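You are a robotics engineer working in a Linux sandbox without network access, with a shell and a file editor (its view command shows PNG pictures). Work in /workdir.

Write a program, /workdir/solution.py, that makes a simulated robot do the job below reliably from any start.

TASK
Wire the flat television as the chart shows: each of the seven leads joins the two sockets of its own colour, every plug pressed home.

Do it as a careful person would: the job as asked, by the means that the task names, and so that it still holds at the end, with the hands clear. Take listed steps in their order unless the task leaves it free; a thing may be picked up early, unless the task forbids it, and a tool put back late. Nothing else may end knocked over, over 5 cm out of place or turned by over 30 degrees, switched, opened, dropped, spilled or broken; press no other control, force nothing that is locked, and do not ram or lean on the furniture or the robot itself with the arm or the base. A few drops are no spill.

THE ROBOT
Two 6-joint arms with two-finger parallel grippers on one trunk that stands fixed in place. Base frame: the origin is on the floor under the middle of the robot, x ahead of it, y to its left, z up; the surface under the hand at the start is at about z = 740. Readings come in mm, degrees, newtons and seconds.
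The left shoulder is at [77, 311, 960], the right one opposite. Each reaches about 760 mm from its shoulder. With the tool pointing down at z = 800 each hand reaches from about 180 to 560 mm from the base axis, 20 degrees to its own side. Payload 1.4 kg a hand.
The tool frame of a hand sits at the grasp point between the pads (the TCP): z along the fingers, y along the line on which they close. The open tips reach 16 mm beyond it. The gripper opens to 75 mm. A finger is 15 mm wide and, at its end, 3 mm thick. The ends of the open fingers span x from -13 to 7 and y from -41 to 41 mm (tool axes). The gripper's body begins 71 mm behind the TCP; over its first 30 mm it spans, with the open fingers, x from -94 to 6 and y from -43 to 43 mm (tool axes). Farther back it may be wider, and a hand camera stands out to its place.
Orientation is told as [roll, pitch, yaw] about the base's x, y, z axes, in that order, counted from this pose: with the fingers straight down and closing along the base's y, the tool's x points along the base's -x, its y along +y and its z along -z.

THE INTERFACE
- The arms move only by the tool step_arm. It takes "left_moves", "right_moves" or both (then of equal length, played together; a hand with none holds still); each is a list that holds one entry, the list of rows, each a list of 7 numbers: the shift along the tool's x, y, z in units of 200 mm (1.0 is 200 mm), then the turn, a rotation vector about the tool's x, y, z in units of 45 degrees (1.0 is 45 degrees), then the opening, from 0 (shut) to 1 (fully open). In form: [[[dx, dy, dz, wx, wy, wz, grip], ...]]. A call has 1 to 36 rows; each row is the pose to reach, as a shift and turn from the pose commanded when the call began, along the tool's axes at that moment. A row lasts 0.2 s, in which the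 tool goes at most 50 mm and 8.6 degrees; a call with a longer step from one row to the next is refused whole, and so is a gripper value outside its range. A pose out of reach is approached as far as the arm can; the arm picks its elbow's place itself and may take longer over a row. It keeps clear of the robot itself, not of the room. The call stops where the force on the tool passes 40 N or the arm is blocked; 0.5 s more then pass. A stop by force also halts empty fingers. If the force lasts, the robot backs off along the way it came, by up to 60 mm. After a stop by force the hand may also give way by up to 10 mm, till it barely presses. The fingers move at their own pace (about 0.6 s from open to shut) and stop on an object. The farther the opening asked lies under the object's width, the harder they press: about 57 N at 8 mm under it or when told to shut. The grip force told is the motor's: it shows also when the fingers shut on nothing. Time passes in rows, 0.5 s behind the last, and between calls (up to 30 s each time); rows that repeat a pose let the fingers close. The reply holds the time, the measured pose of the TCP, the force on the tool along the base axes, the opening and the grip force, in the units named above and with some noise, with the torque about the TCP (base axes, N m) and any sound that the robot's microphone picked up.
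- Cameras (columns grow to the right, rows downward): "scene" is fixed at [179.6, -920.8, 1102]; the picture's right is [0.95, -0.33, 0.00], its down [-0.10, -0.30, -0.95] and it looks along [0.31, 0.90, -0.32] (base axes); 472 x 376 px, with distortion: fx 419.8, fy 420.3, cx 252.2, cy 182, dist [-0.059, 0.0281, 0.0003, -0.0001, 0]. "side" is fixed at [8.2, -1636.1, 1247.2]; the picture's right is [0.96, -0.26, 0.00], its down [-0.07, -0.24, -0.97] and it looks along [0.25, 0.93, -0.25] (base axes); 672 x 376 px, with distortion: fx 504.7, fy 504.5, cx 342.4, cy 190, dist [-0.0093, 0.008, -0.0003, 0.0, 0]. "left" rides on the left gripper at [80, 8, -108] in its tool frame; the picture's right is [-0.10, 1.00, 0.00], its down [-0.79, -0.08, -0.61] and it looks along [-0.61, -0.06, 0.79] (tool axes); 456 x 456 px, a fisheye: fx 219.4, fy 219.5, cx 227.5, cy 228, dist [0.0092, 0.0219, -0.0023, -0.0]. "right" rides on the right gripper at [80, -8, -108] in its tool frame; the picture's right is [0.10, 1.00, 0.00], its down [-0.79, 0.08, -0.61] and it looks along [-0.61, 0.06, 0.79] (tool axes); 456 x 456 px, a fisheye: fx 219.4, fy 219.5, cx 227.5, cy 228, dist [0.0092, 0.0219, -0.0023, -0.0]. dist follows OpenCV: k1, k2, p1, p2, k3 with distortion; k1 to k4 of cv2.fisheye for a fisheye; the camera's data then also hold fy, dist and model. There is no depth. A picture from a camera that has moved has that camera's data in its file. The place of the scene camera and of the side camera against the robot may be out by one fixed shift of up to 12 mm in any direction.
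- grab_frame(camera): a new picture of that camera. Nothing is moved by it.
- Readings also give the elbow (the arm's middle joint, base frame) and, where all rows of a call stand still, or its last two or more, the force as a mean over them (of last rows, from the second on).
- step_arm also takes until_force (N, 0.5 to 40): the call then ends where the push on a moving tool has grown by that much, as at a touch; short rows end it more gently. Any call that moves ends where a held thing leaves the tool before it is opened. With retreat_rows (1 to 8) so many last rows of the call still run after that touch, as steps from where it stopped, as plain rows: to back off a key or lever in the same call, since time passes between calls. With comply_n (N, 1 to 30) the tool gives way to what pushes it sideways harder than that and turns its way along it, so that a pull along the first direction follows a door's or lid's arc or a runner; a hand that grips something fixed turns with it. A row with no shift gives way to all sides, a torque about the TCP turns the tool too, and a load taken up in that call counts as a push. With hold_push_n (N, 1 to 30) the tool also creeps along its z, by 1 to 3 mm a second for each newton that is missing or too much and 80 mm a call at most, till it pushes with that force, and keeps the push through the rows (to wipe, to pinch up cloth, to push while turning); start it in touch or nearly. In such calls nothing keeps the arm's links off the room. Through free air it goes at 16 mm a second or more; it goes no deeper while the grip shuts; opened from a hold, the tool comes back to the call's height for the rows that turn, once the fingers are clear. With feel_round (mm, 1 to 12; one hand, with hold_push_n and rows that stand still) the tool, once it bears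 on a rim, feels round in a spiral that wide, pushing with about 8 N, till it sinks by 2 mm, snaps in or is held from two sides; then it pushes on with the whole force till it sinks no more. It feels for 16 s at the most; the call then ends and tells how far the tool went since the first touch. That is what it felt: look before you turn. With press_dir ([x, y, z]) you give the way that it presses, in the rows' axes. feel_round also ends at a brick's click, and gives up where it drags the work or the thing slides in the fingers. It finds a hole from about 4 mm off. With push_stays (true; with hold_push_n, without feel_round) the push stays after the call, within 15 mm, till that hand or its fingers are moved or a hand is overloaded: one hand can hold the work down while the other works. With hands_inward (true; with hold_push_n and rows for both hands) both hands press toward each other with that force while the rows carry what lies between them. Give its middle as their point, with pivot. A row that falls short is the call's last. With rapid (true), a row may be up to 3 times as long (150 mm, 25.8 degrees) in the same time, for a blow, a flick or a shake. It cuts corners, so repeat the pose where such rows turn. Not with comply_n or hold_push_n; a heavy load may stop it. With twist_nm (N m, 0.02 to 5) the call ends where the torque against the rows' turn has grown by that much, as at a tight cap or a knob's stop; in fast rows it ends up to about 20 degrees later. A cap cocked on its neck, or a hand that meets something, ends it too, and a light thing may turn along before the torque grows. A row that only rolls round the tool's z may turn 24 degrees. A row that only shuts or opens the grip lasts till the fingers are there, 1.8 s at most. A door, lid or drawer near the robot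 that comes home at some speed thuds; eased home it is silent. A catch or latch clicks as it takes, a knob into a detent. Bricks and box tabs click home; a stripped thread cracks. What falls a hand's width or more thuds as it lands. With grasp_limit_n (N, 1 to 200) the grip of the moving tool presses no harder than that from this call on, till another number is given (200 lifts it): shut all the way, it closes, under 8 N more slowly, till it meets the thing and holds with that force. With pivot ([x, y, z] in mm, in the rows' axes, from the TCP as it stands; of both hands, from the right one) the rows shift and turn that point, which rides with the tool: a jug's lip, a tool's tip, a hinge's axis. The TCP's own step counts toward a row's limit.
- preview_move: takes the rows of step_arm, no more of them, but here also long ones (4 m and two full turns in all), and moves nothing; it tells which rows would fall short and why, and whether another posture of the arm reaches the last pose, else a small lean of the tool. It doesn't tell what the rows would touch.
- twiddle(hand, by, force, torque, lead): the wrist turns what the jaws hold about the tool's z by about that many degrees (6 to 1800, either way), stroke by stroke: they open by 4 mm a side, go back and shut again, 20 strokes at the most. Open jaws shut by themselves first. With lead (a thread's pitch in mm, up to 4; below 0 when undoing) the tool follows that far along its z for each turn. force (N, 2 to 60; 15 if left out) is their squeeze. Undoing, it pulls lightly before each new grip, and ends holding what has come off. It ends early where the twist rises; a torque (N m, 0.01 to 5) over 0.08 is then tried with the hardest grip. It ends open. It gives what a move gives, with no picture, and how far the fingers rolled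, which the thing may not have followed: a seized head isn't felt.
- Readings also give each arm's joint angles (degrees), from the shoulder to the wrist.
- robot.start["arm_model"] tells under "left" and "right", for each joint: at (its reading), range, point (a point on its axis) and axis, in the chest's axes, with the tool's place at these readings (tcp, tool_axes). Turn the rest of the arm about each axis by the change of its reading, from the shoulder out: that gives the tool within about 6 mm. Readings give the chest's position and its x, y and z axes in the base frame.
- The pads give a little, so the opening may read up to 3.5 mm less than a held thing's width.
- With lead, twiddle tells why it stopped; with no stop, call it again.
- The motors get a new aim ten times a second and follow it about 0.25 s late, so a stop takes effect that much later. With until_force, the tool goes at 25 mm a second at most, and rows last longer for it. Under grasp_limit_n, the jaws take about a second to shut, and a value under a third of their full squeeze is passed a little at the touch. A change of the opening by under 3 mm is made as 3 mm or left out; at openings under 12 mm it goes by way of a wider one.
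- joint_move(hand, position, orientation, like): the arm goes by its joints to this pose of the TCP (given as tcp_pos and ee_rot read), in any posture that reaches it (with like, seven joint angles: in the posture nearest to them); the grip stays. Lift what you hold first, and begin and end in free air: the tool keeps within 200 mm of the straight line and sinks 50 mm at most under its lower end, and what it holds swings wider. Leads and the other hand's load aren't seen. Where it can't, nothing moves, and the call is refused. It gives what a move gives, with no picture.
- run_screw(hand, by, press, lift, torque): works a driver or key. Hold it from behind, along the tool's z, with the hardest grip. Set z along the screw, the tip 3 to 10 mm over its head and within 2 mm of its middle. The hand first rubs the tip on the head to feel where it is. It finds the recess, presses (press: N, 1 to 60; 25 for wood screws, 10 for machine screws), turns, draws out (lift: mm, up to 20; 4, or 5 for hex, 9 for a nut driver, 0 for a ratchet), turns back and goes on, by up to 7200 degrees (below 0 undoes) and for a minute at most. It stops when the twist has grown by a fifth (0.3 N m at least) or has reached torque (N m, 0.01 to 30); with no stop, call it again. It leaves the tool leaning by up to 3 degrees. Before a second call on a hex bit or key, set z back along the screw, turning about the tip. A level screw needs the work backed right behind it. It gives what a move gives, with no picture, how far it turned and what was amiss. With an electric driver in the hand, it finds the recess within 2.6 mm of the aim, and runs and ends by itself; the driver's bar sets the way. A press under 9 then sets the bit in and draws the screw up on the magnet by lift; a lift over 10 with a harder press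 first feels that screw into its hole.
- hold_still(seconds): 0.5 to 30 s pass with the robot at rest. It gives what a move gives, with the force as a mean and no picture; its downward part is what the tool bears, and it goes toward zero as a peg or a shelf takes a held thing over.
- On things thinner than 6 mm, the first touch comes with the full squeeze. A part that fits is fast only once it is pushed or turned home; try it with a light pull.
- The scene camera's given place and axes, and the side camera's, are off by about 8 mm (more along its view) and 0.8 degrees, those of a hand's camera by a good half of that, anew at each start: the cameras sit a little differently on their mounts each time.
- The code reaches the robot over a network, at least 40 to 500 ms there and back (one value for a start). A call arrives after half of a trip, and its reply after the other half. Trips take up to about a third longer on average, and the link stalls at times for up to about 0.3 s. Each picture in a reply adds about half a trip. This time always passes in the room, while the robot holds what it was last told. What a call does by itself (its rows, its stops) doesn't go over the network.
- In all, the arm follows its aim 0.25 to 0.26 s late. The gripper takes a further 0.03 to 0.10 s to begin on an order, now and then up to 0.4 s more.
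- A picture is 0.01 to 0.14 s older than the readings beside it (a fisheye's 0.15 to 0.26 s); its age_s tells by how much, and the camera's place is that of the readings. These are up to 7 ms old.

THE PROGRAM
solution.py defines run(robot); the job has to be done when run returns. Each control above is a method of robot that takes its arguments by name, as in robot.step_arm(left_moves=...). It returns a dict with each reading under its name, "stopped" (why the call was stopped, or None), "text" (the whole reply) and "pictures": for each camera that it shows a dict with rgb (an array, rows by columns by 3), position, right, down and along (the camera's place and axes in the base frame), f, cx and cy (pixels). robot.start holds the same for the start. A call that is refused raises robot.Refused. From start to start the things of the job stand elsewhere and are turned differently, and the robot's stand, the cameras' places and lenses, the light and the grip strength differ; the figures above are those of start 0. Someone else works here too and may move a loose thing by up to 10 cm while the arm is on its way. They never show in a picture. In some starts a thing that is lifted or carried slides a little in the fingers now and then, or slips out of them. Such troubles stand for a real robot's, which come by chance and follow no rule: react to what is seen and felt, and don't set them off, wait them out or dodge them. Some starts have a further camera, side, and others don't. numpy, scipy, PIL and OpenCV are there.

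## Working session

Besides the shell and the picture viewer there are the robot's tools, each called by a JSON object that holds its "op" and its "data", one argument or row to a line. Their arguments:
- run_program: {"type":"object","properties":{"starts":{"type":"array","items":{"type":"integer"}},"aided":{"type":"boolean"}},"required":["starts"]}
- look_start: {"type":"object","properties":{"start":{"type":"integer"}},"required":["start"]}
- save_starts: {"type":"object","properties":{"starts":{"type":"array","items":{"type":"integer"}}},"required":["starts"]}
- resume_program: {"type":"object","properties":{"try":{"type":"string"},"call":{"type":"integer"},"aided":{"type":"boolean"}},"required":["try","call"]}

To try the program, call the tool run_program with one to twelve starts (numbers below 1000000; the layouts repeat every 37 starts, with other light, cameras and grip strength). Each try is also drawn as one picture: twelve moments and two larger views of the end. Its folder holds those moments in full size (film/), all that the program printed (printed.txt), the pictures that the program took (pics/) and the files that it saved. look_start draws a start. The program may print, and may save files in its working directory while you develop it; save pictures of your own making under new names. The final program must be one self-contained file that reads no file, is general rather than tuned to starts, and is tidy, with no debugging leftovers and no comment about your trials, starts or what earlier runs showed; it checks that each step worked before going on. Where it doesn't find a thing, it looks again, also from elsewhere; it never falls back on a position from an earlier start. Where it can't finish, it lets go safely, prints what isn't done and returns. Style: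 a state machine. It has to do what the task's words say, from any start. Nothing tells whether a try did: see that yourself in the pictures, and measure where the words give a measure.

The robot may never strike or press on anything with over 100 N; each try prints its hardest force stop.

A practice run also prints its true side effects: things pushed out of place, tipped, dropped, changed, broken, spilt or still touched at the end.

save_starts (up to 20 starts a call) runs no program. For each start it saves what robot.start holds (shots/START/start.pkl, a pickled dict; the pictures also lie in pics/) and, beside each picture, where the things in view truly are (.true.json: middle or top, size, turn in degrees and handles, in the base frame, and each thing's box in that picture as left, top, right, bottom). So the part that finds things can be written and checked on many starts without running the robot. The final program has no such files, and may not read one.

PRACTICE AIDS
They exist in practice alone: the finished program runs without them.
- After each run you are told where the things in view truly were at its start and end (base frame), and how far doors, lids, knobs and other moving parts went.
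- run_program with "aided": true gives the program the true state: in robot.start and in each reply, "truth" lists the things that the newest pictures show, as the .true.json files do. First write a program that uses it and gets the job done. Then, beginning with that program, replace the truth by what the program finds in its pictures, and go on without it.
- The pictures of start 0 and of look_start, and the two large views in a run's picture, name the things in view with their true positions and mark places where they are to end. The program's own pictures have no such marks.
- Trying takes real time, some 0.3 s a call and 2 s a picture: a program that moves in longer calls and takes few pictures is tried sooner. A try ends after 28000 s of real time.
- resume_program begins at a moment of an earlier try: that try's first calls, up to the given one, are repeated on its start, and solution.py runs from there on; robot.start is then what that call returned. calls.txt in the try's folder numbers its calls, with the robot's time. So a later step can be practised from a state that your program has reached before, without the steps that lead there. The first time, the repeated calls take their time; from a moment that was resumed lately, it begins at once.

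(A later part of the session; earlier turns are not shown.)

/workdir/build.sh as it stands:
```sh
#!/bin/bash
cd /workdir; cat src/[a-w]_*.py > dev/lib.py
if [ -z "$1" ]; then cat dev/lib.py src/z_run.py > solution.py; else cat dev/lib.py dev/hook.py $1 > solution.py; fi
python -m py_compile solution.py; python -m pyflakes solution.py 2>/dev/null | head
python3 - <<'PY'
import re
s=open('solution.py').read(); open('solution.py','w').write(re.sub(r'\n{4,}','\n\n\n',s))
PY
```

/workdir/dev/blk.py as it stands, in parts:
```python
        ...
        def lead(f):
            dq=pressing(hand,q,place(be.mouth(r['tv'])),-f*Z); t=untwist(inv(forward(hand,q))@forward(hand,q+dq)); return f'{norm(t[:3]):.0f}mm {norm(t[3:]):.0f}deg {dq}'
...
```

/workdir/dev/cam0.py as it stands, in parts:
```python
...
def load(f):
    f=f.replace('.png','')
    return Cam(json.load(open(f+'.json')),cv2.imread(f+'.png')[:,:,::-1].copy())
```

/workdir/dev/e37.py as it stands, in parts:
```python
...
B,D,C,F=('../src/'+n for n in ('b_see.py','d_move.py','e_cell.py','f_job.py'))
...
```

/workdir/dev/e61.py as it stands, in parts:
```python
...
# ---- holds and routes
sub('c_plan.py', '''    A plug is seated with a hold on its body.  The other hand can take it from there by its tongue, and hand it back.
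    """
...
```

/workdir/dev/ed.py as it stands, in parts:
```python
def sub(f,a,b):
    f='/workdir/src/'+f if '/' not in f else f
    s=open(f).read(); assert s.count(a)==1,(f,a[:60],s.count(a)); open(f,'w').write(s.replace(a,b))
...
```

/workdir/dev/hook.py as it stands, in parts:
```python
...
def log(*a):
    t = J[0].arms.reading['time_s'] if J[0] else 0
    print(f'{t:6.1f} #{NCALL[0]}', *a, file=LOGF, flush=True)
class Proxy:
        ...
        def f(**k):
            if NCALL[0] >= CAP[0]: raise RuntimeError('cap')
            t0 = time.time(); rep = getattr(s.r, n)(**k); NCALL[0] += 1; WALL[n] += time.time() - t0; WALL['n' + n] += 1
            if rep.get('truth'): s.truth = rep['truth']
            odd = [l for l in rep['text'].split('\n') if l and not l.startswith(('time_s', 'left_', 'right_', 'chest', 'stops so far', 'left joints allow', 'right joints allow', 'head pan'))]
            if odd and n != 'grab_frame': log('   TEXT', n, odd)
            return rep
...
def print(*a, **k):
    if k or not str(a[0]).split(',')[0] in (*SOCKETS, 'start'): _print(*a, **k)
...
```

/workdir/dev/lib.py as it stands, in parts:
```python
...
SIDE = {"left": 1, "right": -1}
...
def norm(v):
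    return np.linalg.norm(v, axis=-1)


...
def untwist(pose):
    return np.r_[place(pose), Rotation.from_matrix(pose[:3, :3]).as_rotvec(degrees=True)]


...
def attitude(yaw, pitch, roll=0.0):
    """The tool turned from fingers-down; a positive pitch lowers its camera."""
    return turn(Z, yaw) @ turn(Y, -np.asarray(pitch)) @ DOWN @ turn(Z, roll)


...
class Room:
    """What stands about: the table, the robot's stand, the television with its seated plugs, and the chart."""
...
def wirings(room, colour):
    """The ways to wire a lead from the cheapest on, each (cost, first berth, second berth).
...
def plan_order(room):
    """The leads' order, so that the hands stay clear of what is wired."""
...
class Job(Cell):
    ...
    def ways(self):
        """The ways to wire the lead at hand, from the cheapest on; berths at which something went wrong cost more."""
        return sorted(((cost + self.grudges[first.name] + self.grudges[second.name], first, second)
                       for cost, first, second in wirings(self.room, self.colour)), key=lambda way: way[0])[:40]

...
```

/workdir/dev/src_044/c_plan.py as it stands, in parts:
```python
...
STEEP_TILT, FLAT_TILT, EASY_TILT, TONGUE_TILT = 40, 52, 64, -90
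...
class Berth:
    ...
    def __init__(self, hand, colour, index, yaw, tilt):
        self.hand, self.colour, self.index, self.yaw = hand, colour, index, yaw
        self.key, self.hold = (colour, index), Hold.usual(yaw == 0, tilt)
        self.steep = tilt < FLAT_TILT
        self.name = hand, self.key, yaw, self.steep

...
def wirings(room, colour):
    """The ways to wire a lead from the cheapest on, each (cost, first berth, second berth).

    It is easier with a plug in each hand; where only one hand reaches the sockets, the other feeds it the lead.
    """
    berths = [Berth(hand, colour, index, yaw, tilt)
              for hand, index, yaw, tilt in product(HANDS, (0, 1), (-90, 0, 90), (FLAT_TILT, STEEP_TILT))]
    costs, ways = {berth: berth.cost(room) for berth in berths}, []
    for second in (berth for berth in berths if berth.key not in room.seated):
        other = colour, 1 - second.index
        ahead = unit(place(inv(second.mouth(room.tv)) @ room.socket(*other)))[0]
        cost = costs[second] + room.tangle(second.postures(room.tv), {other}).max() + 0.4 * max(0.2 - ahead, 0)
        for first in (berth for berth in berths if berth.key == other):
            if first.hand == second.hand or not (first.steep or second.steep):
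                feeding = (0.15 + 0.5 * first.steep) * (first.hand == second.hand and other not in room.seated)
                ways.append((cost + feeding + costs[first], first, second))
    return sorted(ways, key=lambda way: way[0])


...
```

```bash
cd /workdir && cat > /tmp/t8.py <<'E'
import sys; sys.path.insert(0,'/workdir/dev')
from u import *
import lib
from multiprocessing import Pool
def tvs():
    if os.path.exists('/tmp/tvs.pkl'): return pickle.load(open('/tmp/tvs.pkl','rb'))
    out={}
    for d in sorted(glob.glob('/workdir/runs/0[34]*_start*/L.pkl')):
        s=int(d.split('start')[1].split('/')[0])%37
        try: L=pickle.load(open(d,'rb'))
        except Exception: continue
        r=next((r for r in L if r['state']=='fetch'),None)
        if r: out[s]=r['tv']
    pickle.dump(out,open('/tmp/tvs.pkl','wb')); return out
def plan(tv):
    room=Room(); room.tv=tv; out=[]
    for c in plan_order(room):
        cost,a,b=wirings(room,c)[0]; f=lambda b:f"{b.hand[0]}{b.index}{ {-90:'<',0:'^',90:'>'}[b.yaw]}{'s' if b.steep else ''}"
        out.append(f"{c[:3]}:{f(a)},{f(b)}={cost:.1f}"); room.seated|={(c,0),(c,1)}
    return ' '.join(out)
if __name__=='__main__':
    T=tvs(); keys=sorted(T)
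    with Pool(os.cpu_count()) as p: R=p.map(plan,[T[k] for k in keys])
    for k,r in zip(keys,R): print(k,untwist(T[k])[[0,1,5]].round(),r)
E
python /tmp/t8.py > /tmp/before.txt; cat /tmp/before.txt | cut -c1-170
```

```text
0 [425.  -8. -10.] gre:r1>,l0<=0.0 ora:l1^,l0<=0.4 whi:l1<,l0<=0.9 red:r1>,r0>=0.3 blu:r1>,r0>=0.2 yel:r1>,r0>=0.2 bro:l0<,l1<=0.1
1 [328.  68.   1.] red:r0>,l1<=0.0 bro:l0<,r1>=0.3 whi:r0>,r1>=0.4 gre:r0>,r1>=1.2 blu:r0>,l1<=0.0 yel:r1>,r0>=0.2 ora:l1<,l0<=0.1
2 [413.  11.   0.] gre:r1>,l0<=0.0 whi:l1<,l0<=0.9 red:r0>,l1<=0.1 blu:r0>,l1<=0.1 yel:r1>,r0>=0.2 ora:l1<,l0<=0.1 bro:l0<,l1<=0.1
3 [382. 104.  -3.] gre:r1>,l0<=0.0 whi:l1<,l0<=0.9 red:r0>,l1<=0.1 blu:r0>,l1<=0.0 bro:l0<,l1<s=2.1 yel:r1>,r0>=0.2 ora:l1<,l0<=0.2
4 [426.   1.  -7.] gre:r1>,l0<=0.0 ora:l1^,l0<=0.4 whi:l1<,l0<=0.9 red:r1>,r0>=0.3 blu:r1>,r0>=0.2 yel:r1>,r0>=0.2 bro:l0<,l1<=0.1
5 [379. 116.   2.] gre:r1>,l0<=0.0 whi:l1<,l0<=0.9 red:r0>,l1<=0.1 blu:r0>,l1<=0.0 yel:r1>,r0>=0.2 ora:l1<,l0<=0.1 bro:l0<,l1<s=0.7
6 [372.  28.  10.] whi:r1>,l0<=0.1 red:r0>,l1<=0.0 gre:r0>,r1>=1.0 blu:r0>,l1<=0.0 yel:r1>,r0>=0.2 ora:l1<,l0<=0.1 bro:l0<,l1<=0.2
7 [413.  99.   3.] gre:r1>,l0<=0.0 whi:l1<,l0<=0.9 red:r0>,l1<=0.1 blu:r0>,l1<=0.0 yel:r1>,r0>=0.2 ora:l1<,l0<=0.1 bro:l0<,l1<s=0.7
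8 [509.  92.   0.] blu:l1^,r0^=0.6 gre:r1>,l0<=0.0 ora:l1^,l0^=0.7 yel:r1>,r0>=0.2 whi:l1<,l0<=0.9 red:l0<,l1^=0.7 bro:l0<,l1<=0.2
9 [464.  70.  -2.] blu:l1^,r0>=0.2 gre:r1>,l0<=0.0 yel:r1>,r0>=0.2 ora:l1^,l0^=0.7 whi:l1<,l0<=0.9 red:l0<,l1^=0.7 bro:l0<,l1<=0.3
10 [456.  26.  -6.] blu:l1^,r0>=0.3 gre:r1>,l0<=0.0 yel:r1>,r0>=0.2 ora:l1^,l0^=0.7 whi:l1<,l0<=0.9 red:l0<,l1^=0.7 bro:l0<,l1<=0.1
11 [466.   6. -10.] blu:l1^,r0>=0.4 gre:r1>,l0<=0.0 yel:r1>,r0>=0.2 ora:l1^,l0^=0.7 whi:l1<,l0<=0.9 red:l0<,l1^=0.7 bro:l0<,l1<=0.1
12 [450.  78.   7.] gre:r1>,l0<=0.0 whi:l1<,l0<=0.9 red:r0>,l1<=0.1 blu:r0>,l1<=0.2 yel:r1>,r0>=0.2 ora:l1<,l0<=0.2 bro:l0<,l1<=0.1
13 [447. 127.   3.] gre:r1>,l0<=0.0 whi:l1<,l0<=0.9 yel:l1<,r0>=0.0 blu:l0<,l1<=0.2 red:l0<,l1<=0.2 ora:l1<,l0<=0.2 bro:l0<,l1<s=0.7
14 [385.  87.   3.] red:r0>,l1<=0.0 bro:l0<,r1>=0.4 whi:r0>,r1>=0.2 gre:r0>,r1>=1.0 blu:r0>,l1<=0.0 yel:r1>,r0>=0.2 ora:l1<,l0<=0.1
15 [483.  30.  -2.] blu:l1^,r0>=0.4 gre:r1>,l0<=0.0 ora:l1^,l0^=0.7 yel:r1>,r0>=0.2 whi:l1<,l0<=0.9 red:l0<,l1^=0.7 bro:l0<,l1<=0.1
16 [397. 144.  10.] gre:r1>,l0<=0.0 whi:l1<,l0<=0.9 red:r0>,l1<=0.1 blu:r0>,l1<=0.0 yel:r1>,r0>=0.2 ora:l1<,l0<=0.1 bro:l0<,l1<s=0.7
17 [437.  11.  -3.] blu:l1^,r0>=0.2 gre:r1>,l0<=0.0 yel:r1>,r0>=0.2 ora:l1^,l0<=0.4 whi:l1<,l0<=0.9 red:l0<,r1^=0.6 bro:l0<,l1<=0.1
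18 [359. 126.   2.] gre:r1>,l0<=0.0 whi:l1<,l0<=0.9 red:r0>,l1<=0.1 blu:r0>,l1<=0.0 yel:r1>,r0>=0.2 ora:l1<,l0<=0.2 bro:l0<,l1<s=2.8
19 [397.  40.  -2.] gre:r1>,l0<=0.0 whi:l1<,l0<=0.9 red:r0>,l1<=0.1 blu:r0>,l1<=0.0 yel:r1>,r0>=0.2 ora:l1<,l0<=0.1 bro:l0<,l1<=0.1
23 [493.  79. -10.] blu:l1^,r0>=0.3 ora:l1^,l0^=0.7 bro:l1>,l0>=0.5 red:l1^,r0^=0.6 whi:r0>,r1>=0.1 gre:r0>,r1>=1.0 yel:r1>,r0>=0.2
25 [457.  -4.   7.] blu:l1^,r0>=0.4 gre:r1>,l0<=0.0 yel:r1>,r0>=0.2 whi:l1<,l0<=0.9 red:l0<,l1<=0.2 ora:l1<,l0<=0.3 bro:l0<,l1<=0.1
```

```bash
cd /workdir && cat > /tmp/e2.py <<'E'
import sys; sys.path.insert(0,'/workdir/dev')
from ed import sub
sub('c_plan.py','''                feeding = (0.15 + 0.5 * first.steep) * (first.hand == second.hand and other not in room.seated)
                ways.append((cost + feeding + costs[first], first, second))
''','''                helping = (0.15 + 0.5 * first.steep) * (first.hand == second.hand) + first.outward
                ways.append((cost + costs[first] + helping * (other not in room.seated), first, second))
''')
sub('c_plan.py','''        self.steep = tilt < FLAT_TILT
''','''        self.steep, self.outward = tilt < FLAT_TILT, yaw * SIDE[hand] > 0
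''')
sub('c_plan.py','''    It is easier with a plug in each hand; where only one hand reaches the sockets, the other feeds it the lead.
''','''    It is easier with a plug in each hand; where only one hand reaches the sockets, the other feeds it the lead.
    A hand that points outward stands between its plug and the other hand, so the cable would have to go round it.
''')
E
python /tmp/e2.py && ./build.sh dev/x5.py && python /tmp/t8.py > /tmp/after.txt; diff /tmp/before.txt /tmp/after.txt | cut -c1-170
```

```text
16c16
< 15 [483.  30.  -2.] blu:l1^,r0>=0.4 gre:r1>,l0<=0.0 ora:l1^,l0^=0.7 yel:r1>,r0>=0.2 whi:l1<,l0<=0.9 red:l0<,l1^=0.7 bro:l0<,l1<=0.1
---
> 15 [483.  30.  -2.] blu:l1^,r0>=0.4 gre:r1>,l0<=0.0 ora:l1^,l0^=0.7 whi:l1<,l0<=0.9 red:l0<,l1^=0.7 yel:r1>,r0>=0.2 bro:l0<,l1<=0.1
21c21
< 23 [493.  79. -10.] blu:l1^,r0>=0.3 ora:l1^,l0^=0.7 bro:l1>,l0>=0.5 red:l1^,r0^=0.6 whi:r0>,r1>=0.1 gre:r0>,r1>=1.0 yel:r1>,r0>=0.2
---
> 23 [493.  79. -10.] blu:l1^,r0>=0.3 ora:l1^,l0^=0.7 red:l0<,l1^=0.6 bro:l0^,l1>=0.6 whi:r0>,r1>=0.1 gre:r0>,r1>=1.0 yel:r1>,r0>=0.2
```

```bash
cd /workdir && cat > /tmp/t9.py <<'E'
import sys; sys.path.insert(0,'/workdir/dev')
from u import *
import re
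rows=[]
arr=lambda l:[np.array(x.split(),float) for x in re.findall(r'\[(.*?)\]',l)]
for d in sorted(glob.glob('/workdir/runs/03[56]_start*')+glob.glob('/workdir/runs/04[0234]_start*')):
    try: T=open(d+'/log.txt').read().split('\n')
    except: continue
    st=[i for i,l in enumerate(T) if len(l.split())>2 and l.split()[2] in('FETCH','TAKE_OVER','TAKE_HANGING','SEAT','RECOVER','RELEASE')]
    for a,b,c in zip(st,st[1:],st[2:]):
        w=T[a].split()
        if w[2]=='TAKE_OVER' and float(w[5])>0 and 'TAKE_HANGING' in T[b]:
            p=[l for l in T[a:b] if ' pass ' in l][0]; cost=float(p.split()[3]); _,ga,ta=arr(p)
            g=-attitude(*ta)[2,:3]; tilt=float(w[5]); back=attitude(*ta)[:3,:3]@-np.array([np.sin(np.radians(tilt)),0,np.cos(np.radians(tilt))])
            fits=[l for l in T[b:c] if ' plug ' in l and l.split()[2]=='plug' and float(l.split()[4])>.55]
            dd=arr(fits[0])[1][:3] if fits else np.full(3,99.)
            rows.append((norm(dd),d[14:17]+'_'+d.split('start')[1]+w[1],w[3][:3],w[4][0],tilt,cost,g,back[2],dd,'RECOVER' in T[c]))
print(len(rows))
for r in sorted(rows,key=lambda r:-r[0])[:14]: print('%.0f'%r[0],*r[1:6],r[6].round(1),'%.1f'%r[7],r[8].round(),r[9])
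G=np.array([r[6] for r in rows]); D=np.array([r[0] for r in rows]); C=np.array([r[5] for r in rows])
for lo,hi in((-1,-.3),(-.3,0),(0,.2),(.2,.4),(.4,.6),(.6,1)):
    m=(G[:,0]>=lo)&(G[:,0]<hi); print('gx',lo,hi,m.sum(),'med %.0f'%np.median(D[m]) if m.any() else '', (D[m]>45).sum(), 'gz',G[m,2].round(1)[:14], 'cost',np.median(C[m]) if m.any() else '')
E
python /tmp/t9.py
```

```text
131
171 035_43#289 blu l 52.0 0.38 [ 0.4  0.9 -0.2] 0.2 [99. 99. 99.] True
171 036_40#347 whi l 52.0 0.12 [-0.4 -0.6  0.7] 0.2 [99. 99. 99.] True
171 036_52#386 whi r 52.0 0.52 [ 0.4  0.9 -0.2] 0.2 [99. 99. 99.] True
171 042_2#758 whi l 52.0 0.17 [-0.4 -0.4  0.8] 0.2 [99. 99. 99.] True
171 042_3#66 gre l 52.0 0.39 [-0.5 -0.7  0.4] -0.2 [99. 99. 99.] True
171 043_9#1759 blu r 52.0 0.15 [-0.4  0.6  0.6] 0.0 [99. 99. 99.] True
171 044_25#194 gre l 52.0 0.58 [0.5 0.9 0. ] 0.4 [99. 99. 99.] True
83 043_9#815 red r 52.0 0.31 [-0.4  0.7  0.6] 0.0 [-20.  24. -77.] False
82 044_25#366 gre r 52.0 0.3 [-0.6  0.5  0.5] -0.2 [ 12.  17. -80.] True
82 042_4#821 bro r 52.0 0.36 [-0.6  0.7  0.5] -0.2 [ -7.  48. -67.] False
77 044_8#145 gre l 52.0 0.64 [0.5 0.9 0.1] 0.4 [-56. -45. -30.] False
76 043_1#639 blu l 52.0 0.3 [ 0.4  0.9 -0.2] 0.2 [ 0. 13. 75.] True
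71 043_5#222 gre l 52.0 0.3 [-0.7 -0.2  0.7] -0.1 [-27.   6. -66.] True
60 035_50#201 yel l 52.0 0.34 [-0.5 -0.7  0.5] -0.1 [ -5.  45. -39.] False
gx -1 -0.3 65 med 36 22 gz [0.4 0.3 0.6 0.3 0.8 0.6 0.5 0.5 0.7 0.7 0.5 0.5 0.5 0.7] cost 0.32
gx -0.3 0 6 med 38 1 gz [0.7 0.1 0.1 0.8 0.8 0.7] cost 0.32
gx 0 0.2 0  0 gz [] cost 
gx 0.2 0.4 56 med 31 4 gz [-0.2 -0.2 -0.2 -0.2 -0.2 -0.2 -0.2 -0.2 -0.3 -0.2 -0.2 -0.2 -0.2 -0.2] cost 0.4
gx 0.4 0.6 4 med 64 3 gz [-0.2 -0.   0.   0.1] cost 0.6
gx 0.6 1 0  0 gz [] cost 
```

```bash
cd /workdir && for a in "044_25 194" "044_8 145" "044_9 143" "044_15 164" "040_45 150"; do set -- $a; grep "#$2 " runs/${1/_/_start}/log.txt | grep "opt 6\| pass \|TAKE" | cut -c8-130; echo; done; cat > /tmp/t10.py <<'E'
import re
exec(open('/tmp/t9.py').read().split('print(len(rows))')[0])
for r in rows:
    if r[6][0]>.2 and (r[6][0]>.4 or r[0]>42): print('%.0f'%r[0],*r[1:6],r[6].round(2),'%.2f'%r[7],r[8].round(),r[9])
m=[r for r in rows if .2<r[6][0]<=.4]; print(np.percentile([r[6][0] for r in m],[5,50,95]),np.percentile([r[7] for r in m],[5,50,95]))
E
python /tmp/t10.py
```

```text
#194 TAKE_OVER green left 52 ('right', ('green', 1), 90, False) {'right': (-90, 12, 'w')}
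#194    opt 6 0.8 [ 365.1 -127.4 1093.1   73.    42.3 -203.9] 0.2
#194    opt 6 0.65 [ 345.    48.7 1055.6  109.7   70.1   78.4] 0.2
#194    opt 6 0.58 [ 399.    41.  1069.3   77.7   30.6  139.7] 0.2
#194    opt 6 0.64 [ 364.2 -294.1 1067.6   34.4   31.  -219. ] 0.2
#194    opt 6 0.96 [ 316.8 -113.7 1041.    31.9   19.9   42.1] 0.2
#194    opt 6 0.66 [ 375.8  -43.3 1065.1   56.1   33.   126. ] 0.2
#194   pass 0.58 [ 399.   41. 1069.] [ 78.  31. 140.] [-11.  89. -61.]

#145 TAKE_OVER green left 52 ('right', ('green', 1), 90, False) {'right': (-90, 10, 'w')}
#145    opt 6 1.11 [ 359.7   67.4 1076.9   84.2   42.9 -219.5] 0.2
#145    opt 6 0.71 [ 371.7  -13.6 1045.1  103.    62.3   58.6] 0.2
#145    opt 6 0.68 [ 384.1   -5.3 1048.4   96.4   48.7   81.3] 0.2
#145    opt 6 0.91 [ 366.3 -161.3 1033.5   52.7   30.3 -228. ] 0.2
#145    opt 6 0.73 [ 478.7 -162.4 1051.4   50.    38.2  128.7] 0.2
#145    opt 6 0.64 [ 445.2 -110.6 1055.8   65.8   29.6  144.4] 0.2
#145   pass 0.64 [ 445. -111. 1056.] [ 66.  30. 144.] [-27.  87. -61.]

#143 TAKE_OVER green left 52 ('right', ('green', 1), 90, False) {'right': (-90, 12, 'w')}
#143    opt 6 1.16 [ 325.2   29.7 1018.5  110.7   36.2 -190.4] 0.2
#143    opt 6 0.69 [ 361.4   17.9 1044.3  105.7   64.6   91.7] 0.2
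#143    opt 6 0.51 [ 388.2    7.3 1070.9   99.6   60.    75.5] 0.2
#143    opt 6 0.74 [ 343.1   95.1 1063.8  103.5   71.4 -267.1] 0.2
#143    opt 6 0.65 [ 392.  -206.  1018.9   52.2   20.9   61.8] 0.2
#143    opt 6 0.48 [ 373.2  -22.3 1090.1   96.8   60.4   83.4] 0.2
#143   pass 0.48 [ 373.  -22. 1090.] [97. 60. 83.] [-20.  50. 141.]

#164 TAKE_OVER green left 52 ('right', ('green', 1), 90, False) {'right': (-90, 13, 'w')}
#164    opt 6 0.71 [ 325.  -153.4 1057.    70.3   35.  -201.7] 0.2
#164    opt 6 0.53 [ 370.8   55.1 1044.2  110.9   70.3  110.8] 0.2
#164    opt 6 0.37 [ 389.4   10.9 1079.1  102.2   67.2   91.8] 0.2
#164    opt 6 0.57 [ 353.3  -61.2 1152.5   43.5   35.5 -249.3] 0.2
#164    opt 6 0.87 [ 341.9 -174.9 1018.7   26.5   15.2   61.8] 0.2
#164    opt 6 0.38 [ 419.7  -84.9 1063.7   69.3   30.   142.3] 0.2
#164   pass 0.37 [ 389.   11. 1079.] [102.  67.  92.] [-16.  42. 144.]


171 035_43#289 blu l 52.0 0.38 [ 0.37  0.91 -0.17] 0.18 [99. 99. 99.] True
46 035_49#461 yel l 52.0 0.45 [ 0.33 -0.92 -0.22] 0.12 [ 10.  40. -20.] True
171 036_52#386 whi r 52.0 0.52 [ 0.35  0.92 -0.16] 0.18 [99. 99. 99.] True
38 040_54#556 red r 52.0 0.62 [ 0.41  0.89 -0.19] 0.21 [ 28.  -1. -26.] False
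76 043_1#639 blu l 52.0 0.3 [ 0.37  0.92 -0.16] 0.20 [ 0. 13. 75.] True
51 044_11#183 gre r 52.0 0.23 [ 0.45 -0.89 -0.02] 0.35 [ -7. -50.  -8.] False
42 044_25#64 blu l 52.0 0.54 [ 0.33 -0.9  -0.28] 0.09 [ 19.  12. -36.] False
171 044_25#194 gre l 52.0 0.58 [0.48 0.87 0.02] 0.39 [99. 99. 99.] True
77 044_8#145 gre l 52.0 0.64 [0.48 0.87 0.05] 0.41 [-56. -45. -30.] False
[0.32 0.35 0.37] [0.09 0.14 0.19]
```

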